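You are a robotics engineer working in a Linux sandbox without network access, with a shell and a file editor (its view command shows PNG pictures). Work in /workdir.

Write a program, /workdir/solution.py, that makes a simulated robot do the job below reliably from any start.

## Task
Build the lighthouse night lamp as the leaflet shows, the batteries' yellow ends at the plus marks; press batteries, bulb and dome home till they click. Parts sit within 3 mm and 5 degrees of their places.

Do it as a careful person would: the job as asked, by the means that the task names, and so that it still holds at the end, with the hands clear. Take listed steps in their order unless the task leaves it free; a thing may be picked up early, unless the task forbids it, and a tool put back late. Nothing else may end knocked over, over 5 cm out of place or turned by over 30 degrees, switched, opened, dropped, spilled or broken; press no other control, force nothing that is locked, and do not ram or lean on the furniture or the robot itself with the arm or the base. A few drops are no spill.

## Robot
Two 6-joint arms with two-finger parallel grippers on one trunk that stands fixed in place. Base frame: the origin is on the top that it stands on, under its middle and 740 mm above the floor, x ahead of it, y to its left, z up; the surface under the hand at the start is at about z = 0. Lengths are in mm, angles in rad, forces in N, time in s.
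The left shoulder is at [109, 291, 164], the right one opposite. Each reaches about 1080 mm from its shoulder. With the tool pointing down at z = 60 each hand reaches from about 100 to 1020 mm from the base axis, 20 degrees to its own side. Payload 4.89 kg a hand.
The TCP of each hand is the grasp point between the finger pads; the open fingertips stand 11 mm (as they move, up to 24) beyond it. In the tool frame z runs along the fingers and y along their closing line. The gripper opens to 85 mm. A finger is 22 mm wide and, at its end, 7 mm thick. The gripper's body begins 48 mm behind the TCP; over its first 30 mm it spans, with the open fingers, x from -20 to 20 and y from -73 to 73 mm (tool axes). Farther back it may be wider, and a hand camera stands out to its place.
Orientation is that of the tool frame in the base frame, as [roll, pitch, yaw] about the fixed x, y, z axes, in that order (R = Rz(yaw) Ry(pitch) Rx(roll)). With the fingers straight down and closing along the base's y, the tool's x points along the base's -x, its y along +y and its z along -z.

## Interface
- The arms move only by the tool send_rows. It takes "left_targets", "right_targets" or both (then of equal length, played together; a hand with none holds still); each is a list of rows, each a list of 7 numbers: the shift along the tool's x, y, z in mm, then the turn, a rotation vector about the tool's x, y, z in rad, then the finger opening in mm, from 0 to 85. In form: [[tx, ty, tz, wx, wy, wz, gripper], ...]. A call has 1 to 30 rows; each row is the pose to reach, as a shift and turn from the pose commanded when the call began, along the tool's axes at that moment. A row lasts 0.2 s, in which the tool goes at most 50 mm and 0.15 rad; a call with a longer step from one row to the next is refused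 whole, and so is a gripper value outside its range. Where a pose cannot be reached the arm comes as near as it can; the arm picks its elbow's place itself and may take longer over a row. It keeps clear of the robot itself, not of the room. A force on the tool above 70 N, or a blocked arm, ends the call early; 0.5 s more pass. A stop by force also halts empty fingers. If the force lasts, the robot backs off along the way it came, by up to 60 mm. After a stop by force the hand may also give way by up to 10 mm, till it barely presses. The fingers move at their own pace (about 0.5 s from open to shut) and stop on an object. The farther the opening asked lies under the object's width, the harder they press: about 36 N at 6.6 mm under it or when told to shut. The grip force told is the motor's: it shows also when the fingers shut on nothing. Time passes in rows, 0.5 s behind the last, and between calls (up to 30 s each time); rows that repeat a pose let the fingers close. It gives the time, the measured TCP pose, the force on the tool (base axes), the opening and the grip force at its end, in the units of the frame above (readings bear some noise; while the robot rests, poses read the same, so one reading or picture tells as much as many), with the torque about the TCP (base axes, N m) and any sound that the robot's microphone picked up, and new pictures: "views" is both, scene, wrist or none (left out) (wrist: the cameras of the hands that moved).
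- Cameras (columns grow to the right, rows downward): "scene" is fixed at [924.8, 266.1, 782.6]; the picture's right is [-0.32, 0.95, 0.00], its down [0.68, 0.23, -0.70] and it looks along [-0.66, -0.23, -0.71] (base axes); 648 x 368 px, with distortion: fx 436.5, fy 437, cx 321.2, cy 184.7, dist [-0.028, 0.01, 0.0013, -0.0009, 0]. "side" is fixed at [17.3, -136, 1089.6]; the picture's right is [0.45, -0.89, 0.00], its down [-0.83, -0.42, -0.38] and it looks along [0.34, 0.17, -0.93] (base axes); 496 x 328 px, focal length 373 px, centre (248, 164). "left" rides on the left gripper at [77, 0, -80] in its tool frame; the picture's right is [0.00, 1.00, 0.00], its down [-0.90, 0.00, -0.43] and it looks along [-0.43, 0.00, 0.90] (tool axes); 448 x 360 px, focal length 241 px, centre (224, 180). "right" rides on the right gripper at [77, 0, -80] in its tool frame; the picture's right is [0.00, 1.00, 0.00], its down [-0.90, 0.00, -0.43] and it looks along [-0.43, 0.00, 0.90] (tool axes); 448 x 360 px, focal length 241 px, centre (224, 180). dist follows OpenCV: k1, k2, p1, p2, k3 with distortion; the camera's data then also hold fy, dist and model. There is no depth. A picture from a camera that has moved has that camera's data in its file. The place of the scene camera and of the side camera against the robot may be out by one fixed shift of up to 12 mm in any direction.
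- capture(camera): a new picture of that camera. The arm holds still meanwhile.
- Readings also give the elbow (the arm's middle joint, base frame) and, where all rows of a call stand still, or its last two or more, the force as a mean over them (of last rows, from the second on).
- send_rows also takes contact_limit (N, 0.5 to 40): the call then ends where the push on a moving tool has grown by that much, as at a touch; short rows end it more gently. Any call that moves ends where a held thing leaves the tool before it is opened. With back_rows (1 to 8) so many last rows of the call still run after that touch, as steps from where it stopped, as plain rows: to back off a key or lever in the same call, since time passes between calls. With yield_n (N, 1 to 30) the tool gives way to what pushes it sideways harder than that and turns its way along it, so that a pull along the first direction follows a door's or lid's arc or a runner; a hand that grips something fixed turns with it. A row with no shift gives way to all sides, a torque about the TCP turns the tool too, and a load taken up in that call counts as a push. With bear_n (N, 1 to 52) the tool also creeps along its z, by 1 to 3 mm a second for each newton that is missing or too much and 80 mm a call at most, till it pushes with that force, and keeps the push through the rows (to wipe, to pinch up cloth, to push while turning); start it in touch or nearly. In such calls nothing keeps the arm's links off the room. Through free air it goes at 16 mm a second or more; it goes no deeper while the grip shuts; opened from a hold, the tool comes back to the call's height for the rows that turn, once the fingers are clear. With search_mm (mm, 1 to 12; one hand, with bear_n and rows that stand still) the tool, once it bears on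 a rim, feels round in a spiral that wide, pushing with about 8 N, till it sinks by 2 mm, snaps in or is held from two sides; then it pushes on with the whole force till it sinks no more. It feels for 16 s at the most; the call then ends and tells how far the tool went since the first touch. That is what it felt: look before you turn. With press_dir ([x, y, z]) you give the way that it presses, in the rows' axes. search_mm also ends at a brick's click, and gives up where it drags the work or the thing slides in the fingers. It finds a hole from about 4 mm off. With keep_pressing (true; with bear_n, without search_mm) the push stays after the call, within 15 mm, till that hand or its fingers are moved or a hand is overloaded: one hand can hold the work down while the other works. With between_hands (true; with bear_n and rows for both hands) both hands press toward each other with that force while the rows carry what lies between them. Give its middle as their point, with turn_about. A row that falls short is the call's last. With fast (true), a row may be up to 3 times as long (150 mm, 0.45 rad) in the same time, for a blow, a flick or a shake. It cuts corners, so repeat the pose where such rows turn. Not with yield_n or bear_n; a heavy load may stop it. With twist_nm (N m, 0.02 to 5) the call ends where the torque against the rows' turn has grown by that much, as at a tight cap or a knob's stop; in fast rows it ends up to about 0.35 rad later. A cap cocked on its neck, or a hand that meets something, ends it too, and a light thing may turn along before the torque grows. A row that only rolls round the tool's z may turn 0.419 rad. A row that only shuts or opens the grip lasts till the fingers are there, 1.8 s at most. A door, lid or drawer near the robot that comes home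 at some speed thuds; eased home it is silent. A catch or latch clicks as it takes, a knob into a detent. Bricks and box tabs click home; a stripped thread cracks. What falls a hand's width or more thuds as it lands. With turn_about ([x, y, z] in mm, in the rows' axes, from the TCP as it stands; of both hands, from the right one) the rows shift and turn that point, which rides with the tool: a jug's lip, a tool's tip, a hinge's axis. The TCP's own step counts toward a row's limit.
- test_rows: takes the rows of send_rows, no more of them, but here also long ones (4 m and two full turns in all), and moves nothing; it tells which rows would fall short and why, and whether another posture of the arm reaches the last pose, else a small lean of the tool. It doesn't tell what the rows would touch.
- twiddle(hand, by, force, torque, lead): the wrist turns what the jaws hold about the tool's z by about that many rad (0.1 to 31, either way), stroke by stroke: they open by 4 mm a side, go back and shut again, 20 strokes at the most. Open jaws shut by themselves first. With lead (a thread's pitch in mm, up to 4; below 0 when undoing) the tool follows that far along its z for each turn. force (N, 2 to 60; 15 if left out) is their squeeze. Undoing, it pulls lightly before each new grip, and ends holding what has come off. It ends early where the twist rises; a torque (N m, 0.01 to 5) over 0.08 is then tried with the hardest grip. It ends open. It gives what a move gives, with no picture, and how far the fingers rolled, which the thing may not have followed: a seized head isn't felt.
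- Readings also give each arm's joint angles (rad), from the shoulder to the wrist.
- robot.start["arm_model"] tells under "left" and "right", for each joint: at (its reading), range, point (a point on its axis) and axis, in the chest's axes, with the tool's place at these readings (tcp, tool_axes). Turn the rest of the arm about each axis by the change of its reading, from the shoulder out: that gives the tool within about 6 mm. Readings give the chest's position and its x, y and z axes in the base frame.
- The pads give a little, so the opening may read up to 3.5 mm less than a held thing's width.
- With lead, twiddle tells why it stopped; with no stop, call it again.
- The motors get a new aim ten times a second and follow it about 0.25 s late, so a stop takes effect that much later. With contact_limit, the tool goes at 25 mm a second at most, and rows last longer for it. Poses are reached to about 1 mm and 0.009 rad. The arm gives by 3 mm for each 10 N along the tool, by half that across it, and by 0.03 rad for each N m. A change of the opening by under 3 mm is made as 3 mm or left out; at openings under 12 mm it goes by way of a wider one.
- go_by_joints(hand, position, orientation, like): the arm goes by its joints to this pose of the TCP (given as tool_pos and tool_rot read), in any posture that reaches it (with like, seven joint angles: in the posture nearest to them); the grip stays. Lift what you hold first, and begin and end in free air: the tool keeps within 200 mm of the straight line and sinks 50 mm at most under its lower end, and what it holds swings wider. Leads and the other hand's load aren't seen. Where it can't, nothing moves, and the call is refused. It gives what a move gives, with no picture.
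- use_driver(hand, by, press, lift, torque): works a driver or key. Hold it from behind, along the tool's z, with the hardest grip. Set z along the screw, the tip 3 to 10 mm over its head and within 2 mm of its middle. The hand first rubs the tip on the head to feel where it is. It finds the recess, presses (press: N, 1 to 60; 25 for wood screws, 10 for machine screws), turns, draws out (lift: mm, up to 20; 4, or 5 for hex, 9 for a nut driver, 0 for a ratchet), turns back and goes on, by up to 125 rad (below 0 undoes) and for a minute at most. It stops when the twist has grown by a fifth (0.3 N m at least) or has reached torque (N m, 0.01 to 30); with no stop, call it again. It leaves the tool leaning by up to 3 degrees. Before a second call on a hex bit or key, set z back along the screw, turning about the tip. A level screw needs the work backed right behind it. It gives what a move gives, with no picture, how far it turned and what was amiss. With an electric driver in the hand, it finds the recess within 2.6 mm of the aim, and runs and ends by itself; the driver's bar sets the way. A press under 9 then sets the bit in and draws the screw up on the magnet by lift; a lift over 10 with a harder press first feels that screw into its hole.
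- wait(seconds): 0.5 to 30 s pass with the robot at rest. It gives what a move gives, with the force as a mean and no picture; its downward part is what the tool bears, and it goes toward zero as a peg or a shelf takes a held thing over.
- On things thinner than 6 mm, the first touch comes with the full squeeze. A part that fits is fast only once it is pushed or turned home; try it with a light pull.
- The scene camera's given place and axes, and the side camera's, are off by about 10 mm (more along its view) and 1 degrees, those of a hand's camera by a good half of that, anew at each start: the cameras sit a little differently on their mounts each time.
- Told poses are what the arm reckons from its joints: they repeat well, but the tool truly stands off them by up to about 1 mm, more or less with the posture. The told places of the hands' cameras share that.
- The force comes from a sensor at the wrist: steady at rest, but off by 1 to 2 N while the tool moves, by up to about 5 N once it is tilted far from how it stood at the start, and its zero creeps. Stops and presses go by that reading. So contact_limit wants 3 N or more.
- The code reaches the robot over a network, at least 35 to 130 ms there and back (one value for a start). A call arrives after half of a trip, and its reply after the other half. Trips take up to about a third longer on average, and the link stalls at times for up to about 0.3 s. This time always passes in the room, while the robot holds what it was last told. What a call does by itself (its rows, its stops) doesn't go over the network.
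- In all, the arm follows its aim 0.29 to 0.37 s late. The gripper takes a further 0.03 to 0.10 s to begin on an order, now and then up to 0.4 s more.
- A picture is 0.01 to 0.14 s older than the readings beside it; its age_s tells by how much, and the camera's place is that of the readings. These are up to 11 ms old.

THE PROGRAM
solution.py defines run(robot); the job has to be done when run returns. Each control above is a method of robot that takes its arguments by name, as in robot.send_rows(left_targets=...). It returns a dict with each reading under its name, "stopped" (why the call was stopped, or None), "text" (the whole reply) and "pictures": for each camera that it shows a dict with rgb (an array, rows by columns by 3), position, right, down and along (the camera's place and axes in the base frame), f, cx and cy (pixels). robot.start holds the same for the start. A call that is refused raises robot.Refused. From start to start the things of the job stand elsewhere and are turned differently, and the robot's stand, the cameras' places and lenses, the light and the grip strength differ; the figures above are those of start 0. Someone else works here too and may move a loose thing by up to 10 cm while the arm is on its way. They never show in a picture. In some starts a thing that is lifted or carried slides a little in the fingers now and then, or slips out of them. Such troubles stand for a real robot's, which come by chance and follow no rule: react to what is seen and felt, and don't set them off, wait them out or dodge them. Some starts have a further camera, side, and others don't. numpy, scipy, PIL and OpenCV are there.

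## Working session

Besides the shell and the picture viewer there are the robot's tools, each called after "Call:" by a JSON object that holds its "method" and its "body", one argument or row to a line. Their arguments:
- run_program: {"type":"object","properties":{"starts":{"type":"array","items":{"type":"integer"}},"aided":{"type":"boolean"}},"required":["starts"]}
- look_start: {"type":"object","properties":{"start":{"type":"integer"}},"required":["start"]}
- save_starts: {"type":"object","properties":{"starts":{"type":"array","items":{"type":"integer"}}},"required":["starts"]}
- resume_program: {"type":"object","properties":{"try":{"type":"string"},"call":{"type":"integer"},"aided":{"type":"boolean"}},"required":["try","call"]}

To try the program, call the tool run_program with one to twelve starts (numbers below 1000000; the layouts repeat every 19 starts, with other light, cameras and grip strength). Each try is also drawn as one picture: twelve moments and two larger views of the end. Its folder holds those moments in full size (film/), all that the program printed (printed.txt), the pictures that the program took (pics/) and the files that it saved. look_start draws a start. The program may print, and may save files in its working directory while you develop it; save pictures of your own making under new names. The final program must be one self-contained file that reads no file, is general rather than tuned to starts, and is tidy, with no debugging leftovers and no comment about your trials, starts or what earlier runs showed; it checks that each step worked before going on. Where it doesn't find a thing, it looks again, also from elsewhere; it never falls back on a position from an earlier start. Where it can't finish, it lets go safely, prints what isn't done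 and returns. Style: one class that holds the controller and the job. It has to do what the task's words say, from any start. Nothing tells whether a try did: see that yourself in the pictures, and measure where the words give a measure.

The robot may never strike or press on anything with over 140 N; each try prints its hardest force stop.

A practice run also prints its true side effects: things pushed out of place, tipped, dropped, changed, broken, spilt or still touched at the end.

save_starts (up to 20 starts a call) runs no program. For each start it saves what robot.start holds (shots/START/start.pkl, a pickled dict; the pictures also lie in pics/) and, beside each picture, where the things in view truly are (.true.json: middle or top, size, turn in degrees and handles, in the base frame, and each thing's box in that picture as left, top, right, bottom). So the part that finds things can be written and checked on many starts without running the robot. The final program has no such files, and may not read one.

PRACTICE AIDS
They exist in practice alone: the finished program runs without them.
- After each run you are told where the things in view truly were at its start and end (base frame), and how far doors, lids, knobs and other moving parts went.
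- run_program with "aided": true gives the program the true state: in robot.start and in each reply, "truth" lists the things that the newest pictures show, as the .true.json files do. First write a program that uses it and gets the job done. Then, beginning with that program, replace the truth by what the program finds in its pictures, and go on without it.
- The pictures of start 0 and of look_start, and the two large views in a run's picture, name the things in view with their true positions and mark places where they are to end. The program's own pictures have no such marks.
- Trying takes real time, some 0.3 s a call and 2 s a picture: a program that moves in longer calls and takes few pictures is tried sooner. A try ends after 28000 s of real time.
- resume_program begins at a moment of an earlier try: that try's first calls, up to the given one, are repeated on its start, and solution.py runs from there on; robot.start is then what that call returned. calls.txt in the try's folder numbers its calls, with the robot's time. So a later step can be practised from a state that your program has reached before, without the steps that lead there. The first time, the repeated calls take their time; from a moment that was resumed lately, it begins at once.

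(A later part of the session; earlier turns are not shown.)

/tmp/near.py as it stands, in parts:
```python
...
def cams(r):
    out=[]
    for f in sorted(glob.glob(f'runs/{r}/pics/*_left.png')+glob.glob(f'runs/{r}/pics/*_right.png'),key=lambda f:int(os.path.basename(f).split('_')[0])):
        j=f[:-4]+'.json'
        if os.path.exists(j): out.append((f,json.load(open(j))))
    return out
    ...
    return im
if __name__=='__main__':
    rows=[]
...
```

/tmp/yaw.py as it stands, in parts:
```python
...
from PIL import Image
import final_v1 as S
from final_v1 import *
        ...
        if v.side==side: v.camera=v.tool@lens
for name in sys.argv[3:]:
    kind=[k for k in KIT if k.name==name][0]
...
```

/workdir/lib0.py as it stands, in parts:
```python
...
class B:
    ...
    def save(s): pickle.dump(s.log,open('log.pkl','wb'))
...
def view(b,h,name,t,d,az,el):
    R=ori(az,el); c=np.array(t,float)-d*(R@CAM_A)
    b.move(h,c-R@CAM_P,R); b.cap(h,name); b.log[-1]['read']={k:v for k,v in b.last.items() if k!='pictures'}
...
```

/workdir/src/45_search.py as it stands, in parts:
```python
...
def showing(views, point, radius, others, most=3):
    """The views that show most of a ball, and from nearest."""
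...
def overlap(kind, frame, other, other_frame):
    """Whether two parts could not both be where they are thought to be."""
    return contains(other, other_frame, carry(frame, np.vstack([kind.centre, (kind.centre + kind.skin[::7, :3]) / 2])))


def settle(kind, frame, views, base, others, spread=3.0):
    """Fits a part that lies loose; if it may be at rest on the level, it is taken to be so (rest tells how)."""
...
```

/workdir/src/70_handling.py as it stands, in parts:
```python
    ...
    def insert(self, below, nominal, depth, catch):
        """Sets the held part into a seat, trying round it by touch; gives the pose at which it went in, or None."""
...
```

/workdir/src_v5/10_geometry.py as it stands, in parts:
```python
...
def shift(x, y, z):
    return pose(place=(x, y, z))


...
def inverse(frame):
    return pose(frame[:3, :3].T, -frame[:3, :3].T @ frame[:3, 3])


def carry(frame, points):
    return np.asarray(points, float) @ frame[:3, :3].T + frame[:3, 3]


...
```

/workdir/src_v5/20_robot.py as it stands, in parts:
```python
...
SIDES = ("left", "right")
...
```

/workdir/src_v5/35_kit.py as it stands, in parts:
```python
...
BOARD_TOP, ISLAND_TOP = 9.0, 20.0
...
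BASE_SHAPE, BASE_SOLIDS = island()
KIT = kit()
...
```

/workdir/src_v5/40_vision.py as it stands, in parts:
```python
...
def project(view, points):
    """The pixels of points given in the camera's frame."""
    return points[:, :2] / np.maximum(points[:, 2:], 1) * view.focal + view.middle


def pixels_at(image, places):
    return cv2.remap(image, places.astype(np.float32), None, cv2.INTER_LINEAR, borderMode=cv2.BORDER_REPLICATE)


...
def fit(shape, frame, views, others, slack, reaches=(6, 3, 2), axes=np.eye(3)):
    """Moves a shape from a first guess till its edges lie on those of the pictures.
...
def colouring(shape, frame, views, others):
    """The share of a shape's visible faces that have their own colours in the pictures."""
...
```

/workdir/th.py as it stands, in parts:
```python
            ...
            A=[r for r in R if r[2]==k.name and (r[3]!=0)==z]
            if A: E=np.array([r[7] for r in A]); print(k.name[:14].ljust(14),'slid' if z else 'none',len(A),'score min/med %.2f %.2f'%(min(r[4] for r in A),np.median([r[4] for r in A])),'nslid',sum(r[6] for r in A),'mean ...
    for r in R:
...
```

Call:
{"method": "run_program", "body": {
  "starts": [400,401,409,410,411,412,413,414,415,416,417,418]
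}}

```text
start 400: the program ran to its end; ended at 1197 s after 708 calls; force stops 0; side effects: none; picture: runs/027_start400/film.png
truly, at the start (base frame, mm): keeper house middle [431.0, -190.0, 29.0], turned 44.0 degrees; house roof middle [400.0, -364.0, 32.0], turned -95.0 degrees; widest tower ring middle [415.0, 215.0, 27.0], turned -90.0 degrees; second widest tower ring middle [422.0, 393.0, 27.0], turned -161.0 degrees; second narrowest tower ring middle [487.0, 294.0, 24.0], turned -77.0 degrees; narrowest tower ring middle [320.0, 210.0, 27.0], turned -90.0 degrees; lantern gallery middle [295.0, -365.0, 20.0], turned 93.0 degrees; lantern tube middle [235.0, 310.0, 25.0], turned -90.0 degrees; poplar tree middle [167.0, 247.0, 12.0], turned -91.0 degrees; poplar tree middle [138.0, 131.0, 28.0], turned -165.0 degrees; lamp battery middle [156.0, -103.0, 7.0], turned -43.0 degrees; lamp battery middle [151.0, -157.0, 7.0], turned -21.0 degrees; lantern bulb middle [230.0, 405.0, 16.0], turned 68.0 degrees; lantern dome middle [181.0, -358.0, 20.0], turned -52.0 degrees; lighthouse leaflet middle [597.0, 33.0, 133.0], turned -91.0 degrees; lighthouse island base middle [335.0, 20.0, 26.0], turned -90.0 degrees
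truly, at the end (base frame, mm): keeper house middle [352.0, -20.0, 49.0], turned 90.0 degrees; house roof middle [352.0, -20.0, 86.0], turned -90.0 degrees; widest tower ring middle [349.0, 83.0, 47.0], turned -90.0 degrees; second widest tower ring middle [349.0, 83.0, 77.0], turned -180.0 degrees; second narrowest tower ring middle [349.0, 83.0, 107.0], turned -90.0 degrees; narrowest tower ring middle [349.0, 84.0, 137.0], turned -90.0 degrees; lantern gallery middle [349.0, 84.0, 160.0], turned 115.0 degrees; lantern tube middle [349.0, 84.0, 177.0], turned -104.0 degrees; poplar tree middle [283.0, -71.0, 57.0], turned -149.0 degrees; poplar tree middle [282.0, 42.0, 57.0], turned -179.0 degrees; lamp battery middle [367.0, -20.0, 40.0], turned -90.0 degrees; lamp battery middle [336.0, -20.0, 40.0], turned -90.0 degrees; lantern bulb middle [349.0, 84.0, 174.0], turned 11.0 degrees; lantern dome middle [349.0, 84.0, 204.0], turned 2.0 degrees
The lamp is built.

start 401: the program ran to its end; ended at 1019 s after 616 calls; force stops 0; side effects: none; picture: runs/027_start401/film.png
truly, at the start (base frame, mm): keeper house middle [395.0, -280.0, 29.0], turned -90.0 degrees; house roof middle [395.0, -400.0, 32.0], turned -90.0 degrees; widest tower ring middle [415.0, 115.0, 27.0], turned -90.0 degrees; second widest tower ring middle [291.0, 309.0, 27.0], turned -92.0 degrees; second narrowest tower ring middle [437.0, 219.0, 27.0], turned 3.0 degrees; narrowest tower ring middle [320.0, 110.0, 27.0], turned -90.0 degrees; lantern gallery middle [486.0, -430.0, 17.0], turned -54.0 degrees; lantern tube middle [114.0, 269.0, 16.0], turned -50.0 degrees; poplar tree middle [131.0, 138.0, 28.0], turned -7.0 degrees; poplar tree middle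 [161.0, -80.0, 28.0], turned -8.0 degrees; lamp battery middle [166.0, -213.0, 7.0], turned -173.0 degrees; lamp battery middle [142.0, -294.0, 7.0], turned -88.0 degrees; lantern bulb middle [205.0, 330.0, 7.0], turned -32.0 degrees; lantern dome middle [197.0, -465.0, 25.0], turned 35.0 degrees; lighthouse leaflet middle [591.0, -70.0, 133.0], turned -89.0 degrees; lighthouse island base middle [335.0, -80.0, 26.0], turned -90.0 degrees
truly, at the end (base frame, mm): keeper house middle [351.0, -121.0, 49.0], turned -90.0 degrees; house roof middle [351.0, -121.0, 86.0], turned -90.0 degrees; widest tower ring middle [349.0, -16.0, 47.0], turned -106.0 degrees; second widest tower ring middle [349.0, -16.0, 77.0], turned -90.0 degrees; second narrowest tower ring middle [349.0, -16.0, 107.0], turned -5.0 degrees; narrowest tower ring middle [349.0, -16.0, 137.0], turned -89.0 degrees; lantern gallery middle [349.0, -16.0, 160.0], turned 10.0 degrees; lantern tube middle [349.0, -16.0, 177.0], turned -92.0 degrees; poplar tree middle [283.0, -171.0, 57.0], turned -17.0 degrees; poplar tree middle [283.0, -58.0, 57.0], turned -2.0 degrees; lamp battery middle [367.0, -120.0, 40.0], turned -90.0 degrees; lamp battery middle [336.0, -120.0, 40.0], turned -90.0 degrees; lantern dome middle [349.0, -16.0, 204.0], turned -2.0 degrees
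The lamp is built.

start 409: the program ran to its end; ended at 1165 s after 689 calls; force stops 0; side effects: none; picture: runs/027_start409/film.png
truly, at the start (base frame, mm): keeper house middle [420.0, -267.0, 29.0], turned -86.0 degrees; house roof middle [442.0, -445.0, 32.0], turned 7.0 degrees; widest tower ring middle [426.0, 113.0, 27.0], turned -53.0 degrees; second widest tower ring middle [320.0, 205.0, 27.0], turned -90.0 degrees; second narrowest tower ring middle [417.0, 249.0, 27.0], turned -177.0 degrees; narrowest tower ring middle [320.0, 110.0, 27.0], turned -90.0 degrees; lantern gallery middle [305.0, -405.0, 20.0], turned -90.0 degrees; lantern tube middle [84.0, 185.0, 16.0], turned 45.0 degrees; poplar tree middle [62.0, 127.0, 28.0], turned 2.0 degrees; poplar tree middle [270.0, 328.0, 13.0], turned 144.0 degrees; lamp battery middle [134.0, -282.0, 7.0], turned -98.0 degrees; lamp battery middle [161.0, 3.0, 7.0], turned 143.0 degrees; lantern bulb middle [141.0, 214.0, 7.0], turned -131.0 degrees; lantern dome middle [202.0, -468.0, 25.0], turned 9.0 degrees; lighthouse leaflet middle [596.0, -98.0, 133.0], turned -90.0 degrees; lighthouse island base middle [335.0, -80.0, 26.0], turned -90.0 degrees
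truly, at the end (base frame, mm): keeper house middle [351.0, -121.0, 49.0], turned -90.0 degrees; house roof middle [352.0, -121.0, 86.0], turned 90.0 degrees; widest tower ring middle [349.0, -16.0, 47.0], turned -70.0 degrees; second widest tower ring middle [349.0, -16.0, 77.0], turned -89.0 degrees; second narrowest tower ring middle [349.0, -16.0, 107.0], turned 156.0 degrees; narrowest tower ring middle [349.0, -16.0, 137.0], turned -91.0 degrees; lantern gallery middle [349.0, -15.0, 160.0], turned -69.0 degrees; lantern tube middle [349.0, -16.0, 177.0], turned 6.0 degrees; poplar tree middle [283.0, -58.0, 57.0], turned 13.0 degrees; poplar tree middle [283.0, -171.0, 57.0], turned 151.0 degrees; lamp battery middle [367.0, -120.0, 40.0], turned -90.0 degrees; lantern bulb middle [349.0, -15.0, 174.0], turned 161.0 degrees; lantern dome middle [349.0, -16.0, 204.0], turned 97.0 degrees
The lamp is built.

start 410: the program ran to its end; ended at 1337 s after 769 calls; force stops 0; side effects: none; picture: runs/027_start410/film.png
truly, at the start (base frame, mm): keeper house middle [406.0, -199.0, 29.0], turned -46.0 degrees; house roof middle [469.0, -365.0, 32.0], turned -77.0 degrees; widest tower ring middle [415.0, 215.0, 27.0], turned -90.0 degrees; second widest tower ring middle [477.0, 390.0, 25.0], turned 146.0 degrees; second narrowest tower ring middle [415.0, 310.0, 27.0], turned -90.0 degrees; narrowest tower ring middle [320.0, 210.0, 27.0], turned -90.0 degrees; lantern gallery middle [305.0, -305.0, 20.0], turned -90.0 degrees; lantern tube middle [166.0, 392.0, 16.0], turned 88.0 degrees; poplar tree middle [264.0, 409.0, 37.0], turned -48.0 degrees; poplar tree middle [155.0, -27.0, 28.0], turned -86.0 degrees; lamp battery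 middle [153.0, -202.0, 7.0], turned 94.0 degrees; lamp battery middle [158.0, -120.0, 7.0], turned 119.0 degrees; lantern dome middle [142.0, -282.0, 16.0], turned 101.0 degrees; lighthouse leaflet middle [597.0, 15.0, 133.0], turned -89.0 degrees
truly, at the end (base frame, mm): keeper house middle [351.0, -20.0, 49.0], turned -90.0 degrees; house roof middle [351.0, -20.0, 86.0], turned -90.0 degrees; widest tower ring middle [349.0, 84.0, 47.0], turned -90.0 degrees; second widest tower ring middle [349.0, 84.0, 77.0], turned 180.0 degrees; second narrowest tower ring middle [349.0, 84.0, 107.0], turned -89.0 degrees; narrowest tower ring middle [349.0, 84.0, 137.0], turned -90.0 degrees; lantern gallery middle [349.0, 84.0, 160.0], turned -46.0 degrees; lantern tube middle [349.0, 84.0, 177.0], turned -151.0 degrees; poplar tree middle [284.0, -71.0, 57.0], turned -84.0 degrees; poplar tree middle [282.0, 42.0, 57.0], turned -74.0 degrees; lamp battery middle [336.0, -20.0, 40.0], turned -90.0 degrees; lamp battery middle [367.0, -20.0, 40.0], turned -90.0 degrees; lantern dome middle [349.0, 84.0, 204.0], turned 172.0 degrees
The lamp is built.

start 411: the program ran to its end; ended at 1032 s after 638 calls; force stops 0; side effects: none; picture: runs/027_start411/film.png
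truly, at the start (base frame, mm): keeper house middle [411.0, -197.0, 29.0], turned -8.0 degrees; house roof middle [414.0, -350.0, 32.0], turned -118.0 degrees; widest tower ring middle [429.0, 222.0, 27.0], turned 16.0 degrees; second widest tower ring middle [342.0, 423.0, 24.0], turned -49.0 degrees; second narrowest tower ring middle [395.0, 322.0, 27.0], turned -42.0 degrees; narrowest tower ring middle [320.0, 210.0, 27.0], turned -90.0 degrees; lantern gallery middle [305.0, -305.0, 20.0], turned -90.0 degrees; lantern tube middle [203.0, 423.0, 21.0], turned 49.0 degrees; poplar tree middle [235.0, 190.0, 37.0], turned -90.0 degrees; poplar tree middle [158.0, 154.0, 28.0], turned 157.0 degrees; lamp battery middle [158.0, 34.0, 7.0], turned 139.0 degrees; lamp battery middle [147.0, -164.0, 7.0], turned 68.0 degrees; lantern bulb middle [163.0, 281.0, 7.0], turned -5.0 degrees; lantern dome middle [134.0, -296.0, 16.0], turned 32.0 degrees; lighthouse leaflet middle [591.0, -3.0, 133.0], turned -90.0 degrees; lighthouse island base middle [335.0, 20.0, 26.0], turned -90.0 degrees
truly, at the end (base frame, mm): keeper house middle [351.0, -20.0, 49.0], turned 90.0 degrees; house roof middle [351.0, -20.0, 86.0], turned -90.0 degrees; widest tower ring middle [349.0, 84.0, 47.0], turned 15.0 degrees; second widest tower ring middle [349.0, 84.0, 77.0], turned -1.0 degrees; second narrowest tower ring middle [349.0, 84.0, 107.0], turned -68.0 degrees; narrowest tower ring middle [349.0, 84.0, 137.0], turned -91.0 degrees; lantern gallery middle [349.0, 84.0, 160.0], turned -41.0 degrees; lantern tube middle [349.0, 84.0, 177.0], turned 24.0 degrees; poplar tree middle [282.0, 42.0, 57.0], turned -102.0 degrees; poplar tree middle [283.0, -71.0, 57.0], turned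 134.0 degrees; lamp battery middle [367.0, -20.0, 40.0], turned -90.0 degrees; lamp battery middle [336.0, -20.0, 40.0], turned -90.0 degrees; lantern dome middle [349.0, 84.0, 204.0], turned 78.0 degrees
The lamp is built.

start 412: the program ran to its end; ended at 1097 s after 627 calls; force stops 0; side effects: none; picture: runs/027_start412/film.png
truly, at the start (base frame, mm): keeper house middle [448.0, -185.0, 29.0], turned 67.0 degrees; house roof middle [462.0, -353.0, 32.0], turned -83.0 degrees; widest tower ring middle [415.0, 215.0, 27.0], turned -90.0 degrees; second widest tower ring middle [320.0, 305.0, 27.0], turned -90.0 degrees; second narrowest tower ring middle [435.0, 357.0, 27.0], turned -144.0 degrees; narrowest tower ring middle [320.0, 210.0, 27.0], turned -90.0 degrees; lantern gallery middle [305.0, -305.0, 20.0], turned -90.0 degrees; lantern tube middle [152.0, 306.0, 16.0], turned -51.0 degrees; poplar tree middle [106.0, 124.0, 28.0], turned 78.0 degrees; poplar tree middle [197.0, 25.0, 37.0], turned -14.0 degrees; lamp battery middle [176.0, -235.0, 7.0], turned -70.0 degrees; lamp battery middle [163.0, -23.0, 7.0], turned 177.0 degrees; lantern bulb middle [213.0, 387.0, 16.0], turned -76.0 degrees; lantern dome middle [153.0, -302.0, 16.0], turned -104.0 degrees; lighthouse leaflet middle [600.0, 20.0, 133.0], turned -90.0 degrees; lighthouse island base middle [335.0, 20.0, 26.0], turned -90.0 degrees
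truly, at the end (base frame, mm): keeper house middle [351.0, -20.0, 49.0], turned 90.0 degrees; house roof middle [351.0, -20.0, 86.0], turned -90.0 degrees; widest tower ring middle [349.0, 84.0, 47.0], turned -116.0 degrees; second widest tower ring middle [349.0, 84.0, 77.0], turned -90.0 degrees; second narrowest tower ring middle [349.0, 84.0, 107.0], turned -142.0 degrees; narrowest tower ring middle [349.0, 84.0, 137.0], turned -89.0 degrees; lantern gallery middle [349.0, 83.0, 160.0], turned -41.0 degrees; lantern tube middle [349.0, 83.0, 177.0], turned -71.0 degrees; poplar tree middle [283.0, -71.0, 57.0], turned 91.0 degrees; poplar tree middle [283.0, 42.0, 57.0], turned -3.0 degrees; lamp battery middle [336.0, -20.0, 40.0], turned -91.0 degrees; lamp battery middle [367.0, -20.0, 40.0], turned -90.0 degrees; lantern bulb middle [349.0, 83.0, 174.0], turned 8.0 degrees; lantern dome middle [349.0, 83.0, 204.0], turned -64.0 degrees
The lamp is built.

start 413: the program ran to its end; ended at 1236 s after 670 calls; force stops 0; side effects: none; picture: runs/027_start413/film.png
truly, at the start (base frame, mm): keeper house middle [395.0, -180.0, 29.0], turned -90.0 degrees; house roof middle [472.0, -344.0, 32.0], turned -172.0 degrees; widest tower ring middle [425.0, 237.0, 27.0], turned -104.0 degrees; second widest tower ring middle [484.0, 389.0, 24.0], turned 25.0 degrees; second narrowest tower ring middle [390.0, 332.0, 27.0], turned 96.0 degrees; narrowest tower ring middle [320.0, 210.0, 27.0], turned -90.0 degrees; lantern gallery middle [305.0, -305.0, 20.0], turned -90.0 degrees; lantern tube middle [235.0, 310.0, 25.0], turned -90.0 degrees; poplar tree middle [145.0, -71.0, 28.0], turned -70.0 degrees; poplar tree middle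 [126.0, 235.0, 28.0], turned -85.0 degrees; lamp battery middle [166.0, -122.0, 7.0], turned -158.0 degrees; lamp battery middle [149.0, 9.0, 7.0], turned 14.0 degrees; lantern bulb middle [200.0, 424.0, 7.0], turned 77.0 degrees; lantern dome middle [133.0, -281.0, 16.0], turned 160.0 degrees; lighthouse leaflet middle [594.0, 9.0, 133.0], turned -89.0 degrees; lighthouse island base middle [335.0, 20.0, 26.0], turned -90.0 degrees
truly, at the end (base frame, mm): keeper house middle [351.0, -20.0, 49.0], turned -90.0 degrees; house roof middle [351.0, -20.0, 86.0], turned -90.0 degrees; widest tower ring middle [350.0, 84.0, 47.0], turned -107.0 degrees; second widest tower ring middle [350.0, 84.0, 77.0], turned 89.0 degrees; second narrowest tower ring middle [349.0, 84.0, 107.0], turned 79.0 degrees; narrowest tower ring middle [349.0, 84.0, 137.0], turned -90.0 degrees; lantern gallery middle [349.0, 84.0, 160.0], turned -44.0 degrees; lantern tube middle [350.0, 84.0, 177.0], turned -107.0 degrees; poplar tree middle [282.0, 42.0, 57.0], turned -55.0 degrees; poplar tree middle [283.0, -70.0, 57.0], turned -120.0 degrees; lamp battery middle [367.0, -20.0, 40.0], turned -90.0 degrees; lamp battery middle [336.0, -20.0, 40.0], turned -90.0 degrees; lantern dome middle [350.0, 84.0, 204.0], turned -162.0 degrees
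The lamp is built.

start 414: the program ran to its end; ended at 1061 s after 625 calls; force stops 0; side effects: none; picture: runs/027_start414/film.png
truly, at the start (base frame, mm): keeper house middle [443.0, -181.0, 29.0], turned 152.0 degrees; house roof middle [411.0, -376.0, 31.0], turned 135.0 degrees; widest tower ring middle [421.0, 227.0, 27.0], turned 162.0 degrees; second widest tower ring middle [320.0, 305.0, 27.0], turned -90.0 degrees; second narrowest tower ring middle [455.0, 370.0, 27.0], turned 52.0 degrees; narrowest tower ring middle [320.0, 210.0, 27.0], turned -90.0 degrees; lantern gallery middle [311.0, -368.0, 20.0], turned 13.0 degrees; lantern tube middle [235.0, 310.0, 25.0], turned -90.0 degrees; poplar tree middle [156.0, 150.0, 28.0], turned 168.0 degrees; poplar tree middle [171.0, -49.0, 28.0], turned -169.0 degrees; lamp battery middle [129.0, -175.0, 7.0], turned 166.0 degrees; lamp battery middle [164.0, -229.0, 7.0], turned -29.0 degrees; lantern bulb middle [173.0, 361.0, 7.0], turned -115.0 degrees; lantern dome middle [124.0, -299.0, 16.0], turned 115.0 degrees; lighthouse leaflet middle [600.0, 20.0, 133.0], turned -90.0 degrees; lighthouse island base middle [335.0, 20.0, 26.0], turned -90.0 degrees
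truly, at the end (base frame, mm): keeper house middle [351.0, -21.0, 49.0], turned 90.0 degrees; house roof middle [351.0, -21.0, 86.0], turned 90.0 degrees; widest tower ring middle [349.0, 84.0, 47.0], turned 135.0 degrees; second widest tower ring middle [349.0, 84.0, 77.0], turned -91.0 degrees; second narrowest tower ring middle [349.0, 84.0, 107.0], turned 11.0 degrees; narrowest tower ring middle [349.0, 84.0, 137.0], turned -91.0 degrees; lantern gallery middle [349.0, 84.0, 160.0], turned 42.0 degrees; lantern tube middle [349.0, 83.0, 177.0], turned -105.0 degrees; poplar tree middle [283.0, -72.0, 57.0], turned 155.0 degrees; poplar tree middle [282.0, 41.0, 57.0], turned -167.0 degrees; lamp battery middle [367.0, -21.0, 40.0], turned -90.0 degrees; lamp battery middle [336.0, -21.0, 40.0], turned -90.0 degrees; lantern bulb middle [349.0, 84.0, 174.0], turned 76.0 degrees; lantern dome middle [349.0, 83.0, 204.0], turned 174.0 degrees
The lamp is built.

start 415: the program ran to its end; ended at 1121 s after 662 calls; force stops 0; side effects: none; picture: runs/027_start415/film.png
truly, at the start (base frame, mm): keeper house middle [419.0, -188.0, 29.0], turned 10.0 degrees; house roof middle [446.0, -275.0, 32.0], turned 176.0 degrees; widest tower ring middle [405.0, 202.0, 27.0], turned -163.0 degrees; second widest tower ring middle [433.0, 386.0, 27.0], turned -115.0 degrees; second narrowest tower ring middle [401.0, 283.0, 27.0], turned -22.0 degrees; narrowest tower ring middle [320.0, 210.0, 27.0], turned -90.0 degrees; lantern gallery middle [305.0, -305.0, 20.0], turned -90.0 degrees; lantern tube middle [117.0, 283.0, 16.0], turned -92.0 degrees; poplar tree middle [82.0, 180.0, 28.0], turned 105.0 degrees; poplar tree middle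 [153.0, 307.0, 12.0], turned 145.0 degrees; lamp battery middle [172.0, -110.0, 7.0], turned 102.0 degrees; lamp battery middle [164.0, -209.0, 7.0], turned 165.0 degrees; lantern bulb middle [186.0, 401.0, 9.0], turned -151.0 degrees; lantern dome middle [120.0, -300.0, 16.0], turned 52.0 degrees; lighthouse leaflet middle [592.0, 24.0, 133.0], turned -89.0 degrees; lighthouse island base middle [335.0, 20.0, 26.0], turned -90.0 degrees
truly, at the end (base frame, mm): keeper house middle [352.0, -21.0, 49.0], turned 90.0 degrees; house roof middle [352.0, -21.0, 86.0], turned -90.0 degrees; widest tower ring middle [349.0, 84.0, 47.0], turned -163.0 degrees; second widest tower ring middle [349.0, 84.0, 77.0], turned -90.0 degrees; second narrowest tower ring middle [350.0, 84.0, 107.0], turned -30.0 degrees; narrowest tower ring middle [350.0, 85.0, 137.0], turned -91.0 degrees; lantern gallery middle [350.0, 85.0, 160.0], turned -43.0 degrees; lantern tube middle [350.0, 85.0, 177.0], turned -121.0 degrees; poplar tree middle [282.0, 42.0, 57.0], turned 74.0 degrees; poplar tree middle [284.0, -72.0, 57.0], turned 108.0 degrees; lamp battery middle [367.0, -20.0, 40.0], turned -90.0 degrees; lamp battery middle [336.0, -20.0, 40.0], turned -90.0 degrees; lantern bulb middle [350.0, 85.0, 174.0], turned -136.0 degrees; lantern dome middle [350.0, 85.0, 204.0], turned 60.0 degrees
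The lamp is built.

start 416: the program ran to its end; ended at 914 s after 518 calls; force stops 0; side effects: none; picture: runs/027_start416/film.png
truly, at the start (base frame, mm): keeper house middle [395.0, -280.0, 29.0], turned -90.0 degrees; house roof middle [440.0, -441.0, 32.0], turned 46.0 degrees; widest tower ring middle [398.0, 119.0, 27.0], turned 78.0 degrees; second widest tower ring middle [456.0, 290.0, 27.0], turned -6.0 degrees; second narrowest tower ring middle [430.0, 192.0, 27.0], turned 88.0 degrees; narrowest tower ring middle [320.0, 110.0, 27.0], turned -90.0 degrees; lantern gallery middle [305.0, -405.0, 20.0], turned -90.0 degrees; lantern tube middle [96.0, 214.0, 16.0], turned -83.0 degrees; poplar tree middle [57.0, 120.0, 28.0], turned 61.0 degrees; poplar tree middle [287.0, 296.0, 37.0], turned -115.0 degrees; lamp battery middle [170.0, -175.0, 7.0], turned 6.0 degrees; lamp battery middle [150.0, -53.0, 7.0], turned -18.0 degrees; lantern bulb middle [147.0, 237.0, 7.0], turned 22.0 degrees; lantern dome middle [239.0, -455.0, 25.0], turned -7.0 degrees; lighthouse leaflet middle [594.0, -127.0, 133.0], turned -88.0 degrees
truly, at the end (base frame, mm): keeper house middle [351.0, -120.0, 49.0], turned -90.0 degrees; house roof middle [351.0, -120.0, 86.0], turned 90.0 degrees; widest tower ring middle [350.0, -16.0, 47.0], turned 177.0 degrees; second widest tower ring middle [350.0, -16.0, 77.0], turned -90.0 degrees; second narrowest tower ring middle [350.0, -16.0, 107.0], turned 61.0 degrees; narrowest tower ring middle [350.0, -16.0, 137.0], turned -90.0 degrees; lantern gallery middle [243.0, -397.0, 20.0], turned -75.0 degrees; lantern tube middle [96.0, 214.0, 16.0], turned -83.0 degrees; poplar tree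 middle [282.0, -59.0, 57.0], turned 73.0 degrees; poplar tree middle [283.0, -172.0, 57.0], turned -176.0 degrees; lantern bulb middle [147.0, 237.0, 7.0], turned 22.0 degrees; lantern dome middle [239.0, -455.0, 25.0], turned -7.0 degrees
Stopped: the gallery cannot be made out.
Not done: gallery, bulb, tube, dome.

start 417: the program ran to its end; ended at 1248 s after 704 calls; force stops 0; side effects: none; picture: runs/027_start417/film.png
truly, at the start (base frame, mm): keeper house middle [395.0, -280.0, 29.0], turned -90.0 degrees; house roof middle [418.0, -477.0, 31.0], turned -16.0 degrees; widest tower ring middle [453.0, 110.0, 27.0], turned -107.0 degrees; second widest tower ring middle [320.0, 205.0, 27.0], turned -90.0 degrees; second narrowest tower ring middle [434.0, 271.0, 27.0], turned -93.0 degrees; narrowest tower ring middle [320.0, 110.0, 27.0], turned -90.0 degrees; lantern gallery middle [481.0, -382.0, 18.0], turned 87.0 degrees; lantern tube middle [98.0, 228.0, 16.0], turned -163.0 degrees; poplar tree middle [101.0, 84.0, 28.0], turned 171.0 degrees; poplar tree middle [137.0, 162.0, 12.0], turned -86.0 degrees; lamp battery middle [167.0, -252.0, 7.0], turned 150.0 degrees; lamp battery middle [149.0, -312.0, 7.0], turned -29.0 degrees; lantern bulb middle [178.0, 316.0, 7.0], turned -45.0 degrees; lantern dome middle [227.0, -380.0, 25.0], turned -90.0 degrees; lighthouse leaflet middle [600.0, -80.0, 133.0], turned -90.0 degrees; lighthouse island base middle [335.0, -80.0, 26.0], turned -90.0 degrees
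truly, at the end (base frame, mm): keeper house middle [352.0, -121.0, 49.0], turned -90.0 degrees; house roof middle [352.0, -120.0, 86.0], turned 90.0 degrees; widest tower ring middle [349.0, -16.0, 47.0], turned -123.0 degrees; second widest tower ring middle [350.0, -16.0, 77.0], turned -90.0 degrees; second narrowest tower ring middle [350.0, -16.0, 107.0], turned -142.0 degrees; narrowest tower ring middle [350.0, -17.0, 137.0], turned -91.0 degrees; lantern gallery middle [349.0, -17.0, 160.0], turned 138.0 degrees; lantern tube middle [349.0, -16.0, 177.0], turned 161.0 degrees; poplar tree middle [282.0, -59.0, 57.0], turned 148.0 degrees; poplar tree middle [283.0, -172.0, 57.0], turned 33.0 degrees; lantern dome middle [349.0, -16.0, 204.0], turned -56.0 degrees
The lamp is built.

start 418: the program ran to its end; ended at 1184 s after 705 calls; force stops 0; side effects: none; picture: runs/027_start418/film.png
truly, at the start (base frame, mm): keeper house middle [419.0, -185.0, 29.0], turned 54.0 degrees; house roof middle [395.0, -300.0, 32.0], turned -90.0 degrees; widest tower ring middle [390.0, 188.0, 27.0], turned 89.0 degrees; second widest tower ring middle [483.0, 390.0, 24.0], turned 159.0 degrees; second narrowest tower ring middle [442.0, 295.0, 27.0], turned 36.0 degrees; narrowest tower ring middle [320.0, 210.0, 27.0], turned -90.0 degrees; lantern gallery middle [485.0, -305.0, 17.0], turned 107.0 degrees; lantern tube middle [87.0, 281.0, 16.0], turned -94.0 degrees; poplar tree middle [151.0, -119.0, 28.0], turned 50.0 degrees; poplar tree middle [149.0, 166.0, 28.0], turned -81.0 degrees; lamp battery middle [160.0, -56.0, 7.0], turned 162.0 degrees; lamp battery middle [130.0, -160.0, 7.0], turned 2.0 degrees; lantern bulb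 middle [183.0, 390.0, 7.0], turned -90.0 degrees; lantern dome middle [125.0, -302.0, 16.0], turned 68.0 degrees; lighthouse leaflet middle [600.0, 20.0, 133.0], turned -90.0 degrees; lighthouse island base middle [335.0, 20.0, 26.0], turned -90.0 degrees
truly, at the end (base frame, mm): keeper house middle [351.0, -21.0, 49.0], turned 90.0 degrees; house roof middle [351.0, -21.0, 86.0], turned -90.0 degrees; widest tower ring middle [349.0, 83.0, 47.0], turned 74.0 degrees; second widest tower ring middle [349.0, 83.0, 77.0], turned 90.0 degrees; second narrowest tower ring middle [349.0, 83.0, 107.0], turned 4.0 degrees; narrowest tower ring middle [349.0, 83.0, 137.0], turned -90.0 degrees; lantern gallery middle [349.0, 83.0, 160.0], turned 112.0 degrees; lantern tube middle [349.0, 83.0, 177.0], turned -119.0 degrees; poplar tree middle [283.0, -72.0, 57.0], turned 65.0 degrees; poplar tree middle [282.0, 42.0, 57.0], turned -82.0 degrees; lamp battery middle [367.0, -21.0, 40.0], turned -90.0 degrees; lamp battery middle [336.0, -21.0, 40.0], turned -90.0 degrees; lantern dome middle [349.0, 83.0, 204.0], turned 108.0 degrees
The lamp is built.
```

```bash
cd /workdir; cat > /tmp/s416.py <<'E'
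import sys; sys.path.insert(0,'/tmp')
from near import *
c=cams('027_start416')
print(len(c),[os.path.basename(f)[:-4] for f,_ in c[84:]])
p=np.array([243,-397,20.]);p0=np.array([305,-405,20.])
sel=c[int(sys.argv[1]):int(sys.argv[2]):int(sys.argv[3])]
im=Image.new('RGB',(336*6,270*((len(sel)+5)//6)))
for k,(f,j) in enumerate(sel):
    a=Image.open(f).convert('RGB'); d=ImageDraw.Draw(a)
    for q,col in ((p,(0,255,0)),(p0,(255,0,255))):
        e=q-j['position']; z=e@j['along']
        if z>20:
            u=j['cx']+j['f']*(e@j['right'])/z; v=j['cy']+j['f']*(e@j['down'])/z; d.ellipse((u-2,v-2,u+2,v+2),fill=col)
    a=a.resize((336,270),Image.LANCZOS); ImageDraw.Draw(a).text((3,3),os.path.basename(f),fill=(255,255,0))
    im.paste(a,((k%6)*336,(k//6)*270))
im.save('v/a.png')
E
python3 /tmp/s416.py 90 114 1
```

```text
135 ['370_right', '383_right', '392_right', '394_right', '396_right', '401_left', '413_left', '415_left', '421_left', '424_left', '426_left', '429_left', '432_left', '442_left', '444_left', '449_left', '453_left', '455_left', '457_left', '460_left', '470_left', '472_left', '481_left', '484_left', '486_left', '488_left', '491_left', '502_left', '504_left', '513_left', '516_left', '519_left', '521_left', '523_left', '525_left', '527_left', '529_left', '533_left', '536_left', '539_left', '541_left', '543_left', '546_left', '549_left', '552_left', '554_left', '558_left', '561_left', '564_left', '567_left', '569_left']
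```

View /workdir/v/a.png

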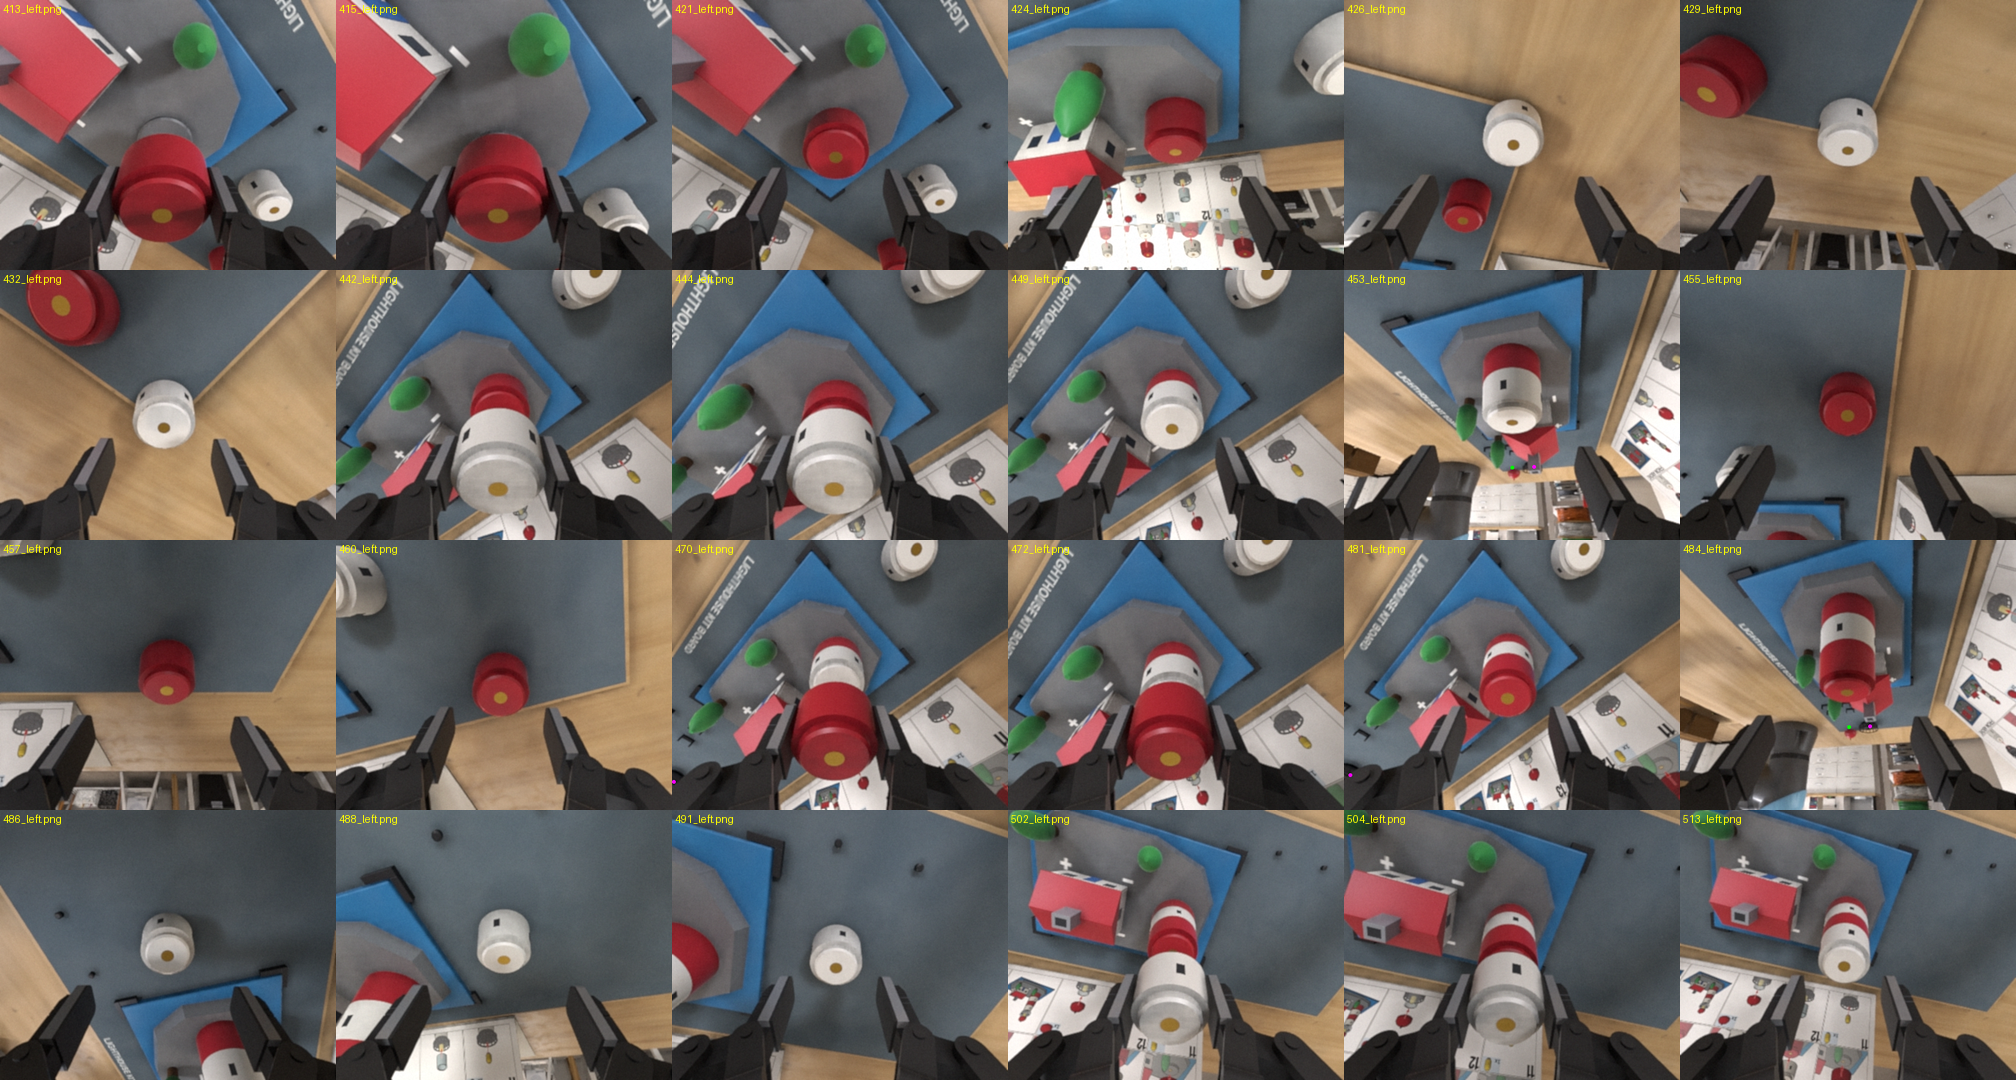

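```bash
cd /workdir; python3 /tmp/s416.py 115 135 1 >/dev/null
```

```text
(no output)
```

View /workdir/v/a.png

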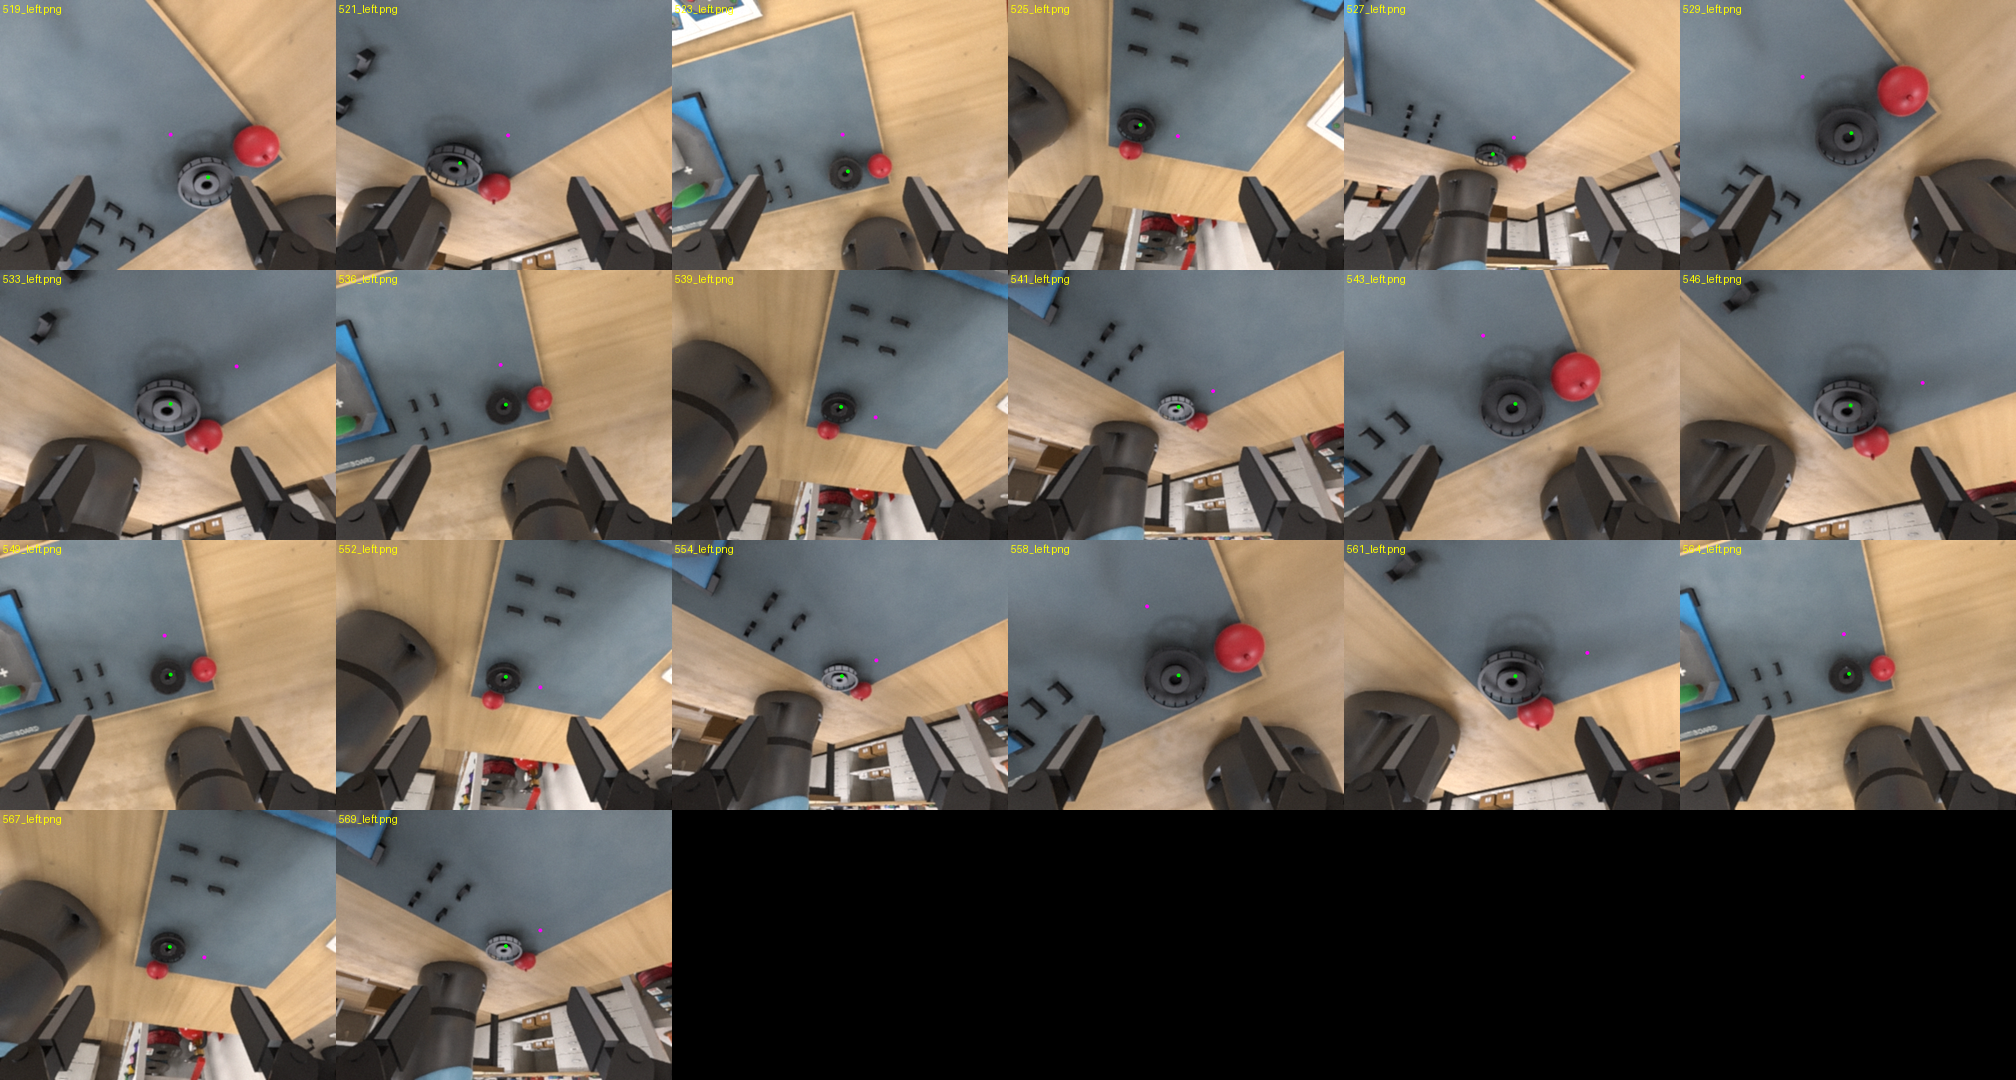

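```bash
cd /workdir; cat > /tmp/g416.py <<'E'
import sys
sys.argv=[sys.argv[0],'027_start416','-80']
exec(open('/tmp/yaw.py').read().split("for name in")[0].replace('final_v1','solution'))
rock = carry(base, [(x, y, ISLAND_TOP) for x in range(-30, 0, 5) for y in range(-40, 60, 8)])
for side in SIDES:
    vs=[v for v in V if v.side==side][:7]
    grey = np.median(np.vstack([pixels_at(view.image, project(view, carry(inverse(view.camera), rock))[None])[0] for view in showing(vs, rock.mean(0), 40, [])]), 0)
    print(side,grey)
    for v in V:
        if v.side==side: v.image*=np.float32(grey.mean()/grey)
K={k.name:k for k in KIT}; kind=K['gallery']
dome=Record(shape=K['dome'].shape,frame=shift(239,-455,9),kind=K['dome'])
others=[Record(shape=BASE_SHAPE,frame=base),dome]
true=shift(243,-397,9)
N={v.n:v for v in V}
if __name__=='__main__':
  for n in (519,521,523,525,527,529,533,536,539,541,543,546,558,561):
    f=fit(kind.shape,true,[N[n]],others,[3,3,1e-3,1e-4,1e-4,.2],(5,3,2,2)); print(n,'%.2f %.2f'%(f.score,f.shown),(f.frame-true)[:3,3].round(1),'col %.2f'%colouring(kind.shape,f.frame,[N[n]],others))
  for pair in ((529,533),(543,546),(558,561)):
    vs=[N[n] for n in pair]
    f=settle(kind,true,vs,base,others); print(pair,'%.2f'%f.score,f.rest,(f.frame-true)[:3,3].round(1),overlap(kind,f.frame,K['dome'],dome.frame))
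E
python3 /tmp/g416.py
```

```text
left [-0.7 -0.3  0. ] -90.06 [ 2.  -1.5  4.2]
right [-0.5  0.6  0. ] -90.03 [ -1.7  -1.8 -14.3]
left [120.782104 119.149826 119.970024]
right [134.55804 136.82668 141.88824]
519 0.31 0.93 [ 1.2 -0.8 -0. ] col 1.00
521 0.53 0.99 [ 1.1  0.7 -0. ] col 1.00
523 0.44 1.00 [ 0.8  0.2 -0. ] col 1.00
525 0.59 1.00 [ 0.2  0.8 -0. ] col 1.00
527 0.60 1.00 [ 1.1  0.3 -0. ] col 1.00
529 0.43 1.00 [-0.4  0.3 -0. ] col 1.00
533 0.31 1.00 [0.3 0.4 0. ] col 1.00
536 0.47 1.00 [-0.1  0.2 -0. ] col 1.00
539 0.56 1.00 [-0.3  1.1 -0. ] col 1.00
541 0.32 1.00 [ 1.6 -1.  -0. ] col 0.99
543 0.39 1.00 [-0.2  0.  -0. ] col 1.00
546 0.35 1.00 [-0.1  0.5  0. ] col 1.00
558 0.36 1.00 [ 0.1  0.2 -0. ] col 1.00
561 0.35 1.00 [-0.3  0.6  0. ] col 1.00
(529, 533) 0.36 0 [-0.1  0.4 -0. ] False
(543, 546) 0.36 0 [-0.2  0.1 -0. ] False
(558, 561) 0.35 0 [ 0.   0.4 -0. ] False
```

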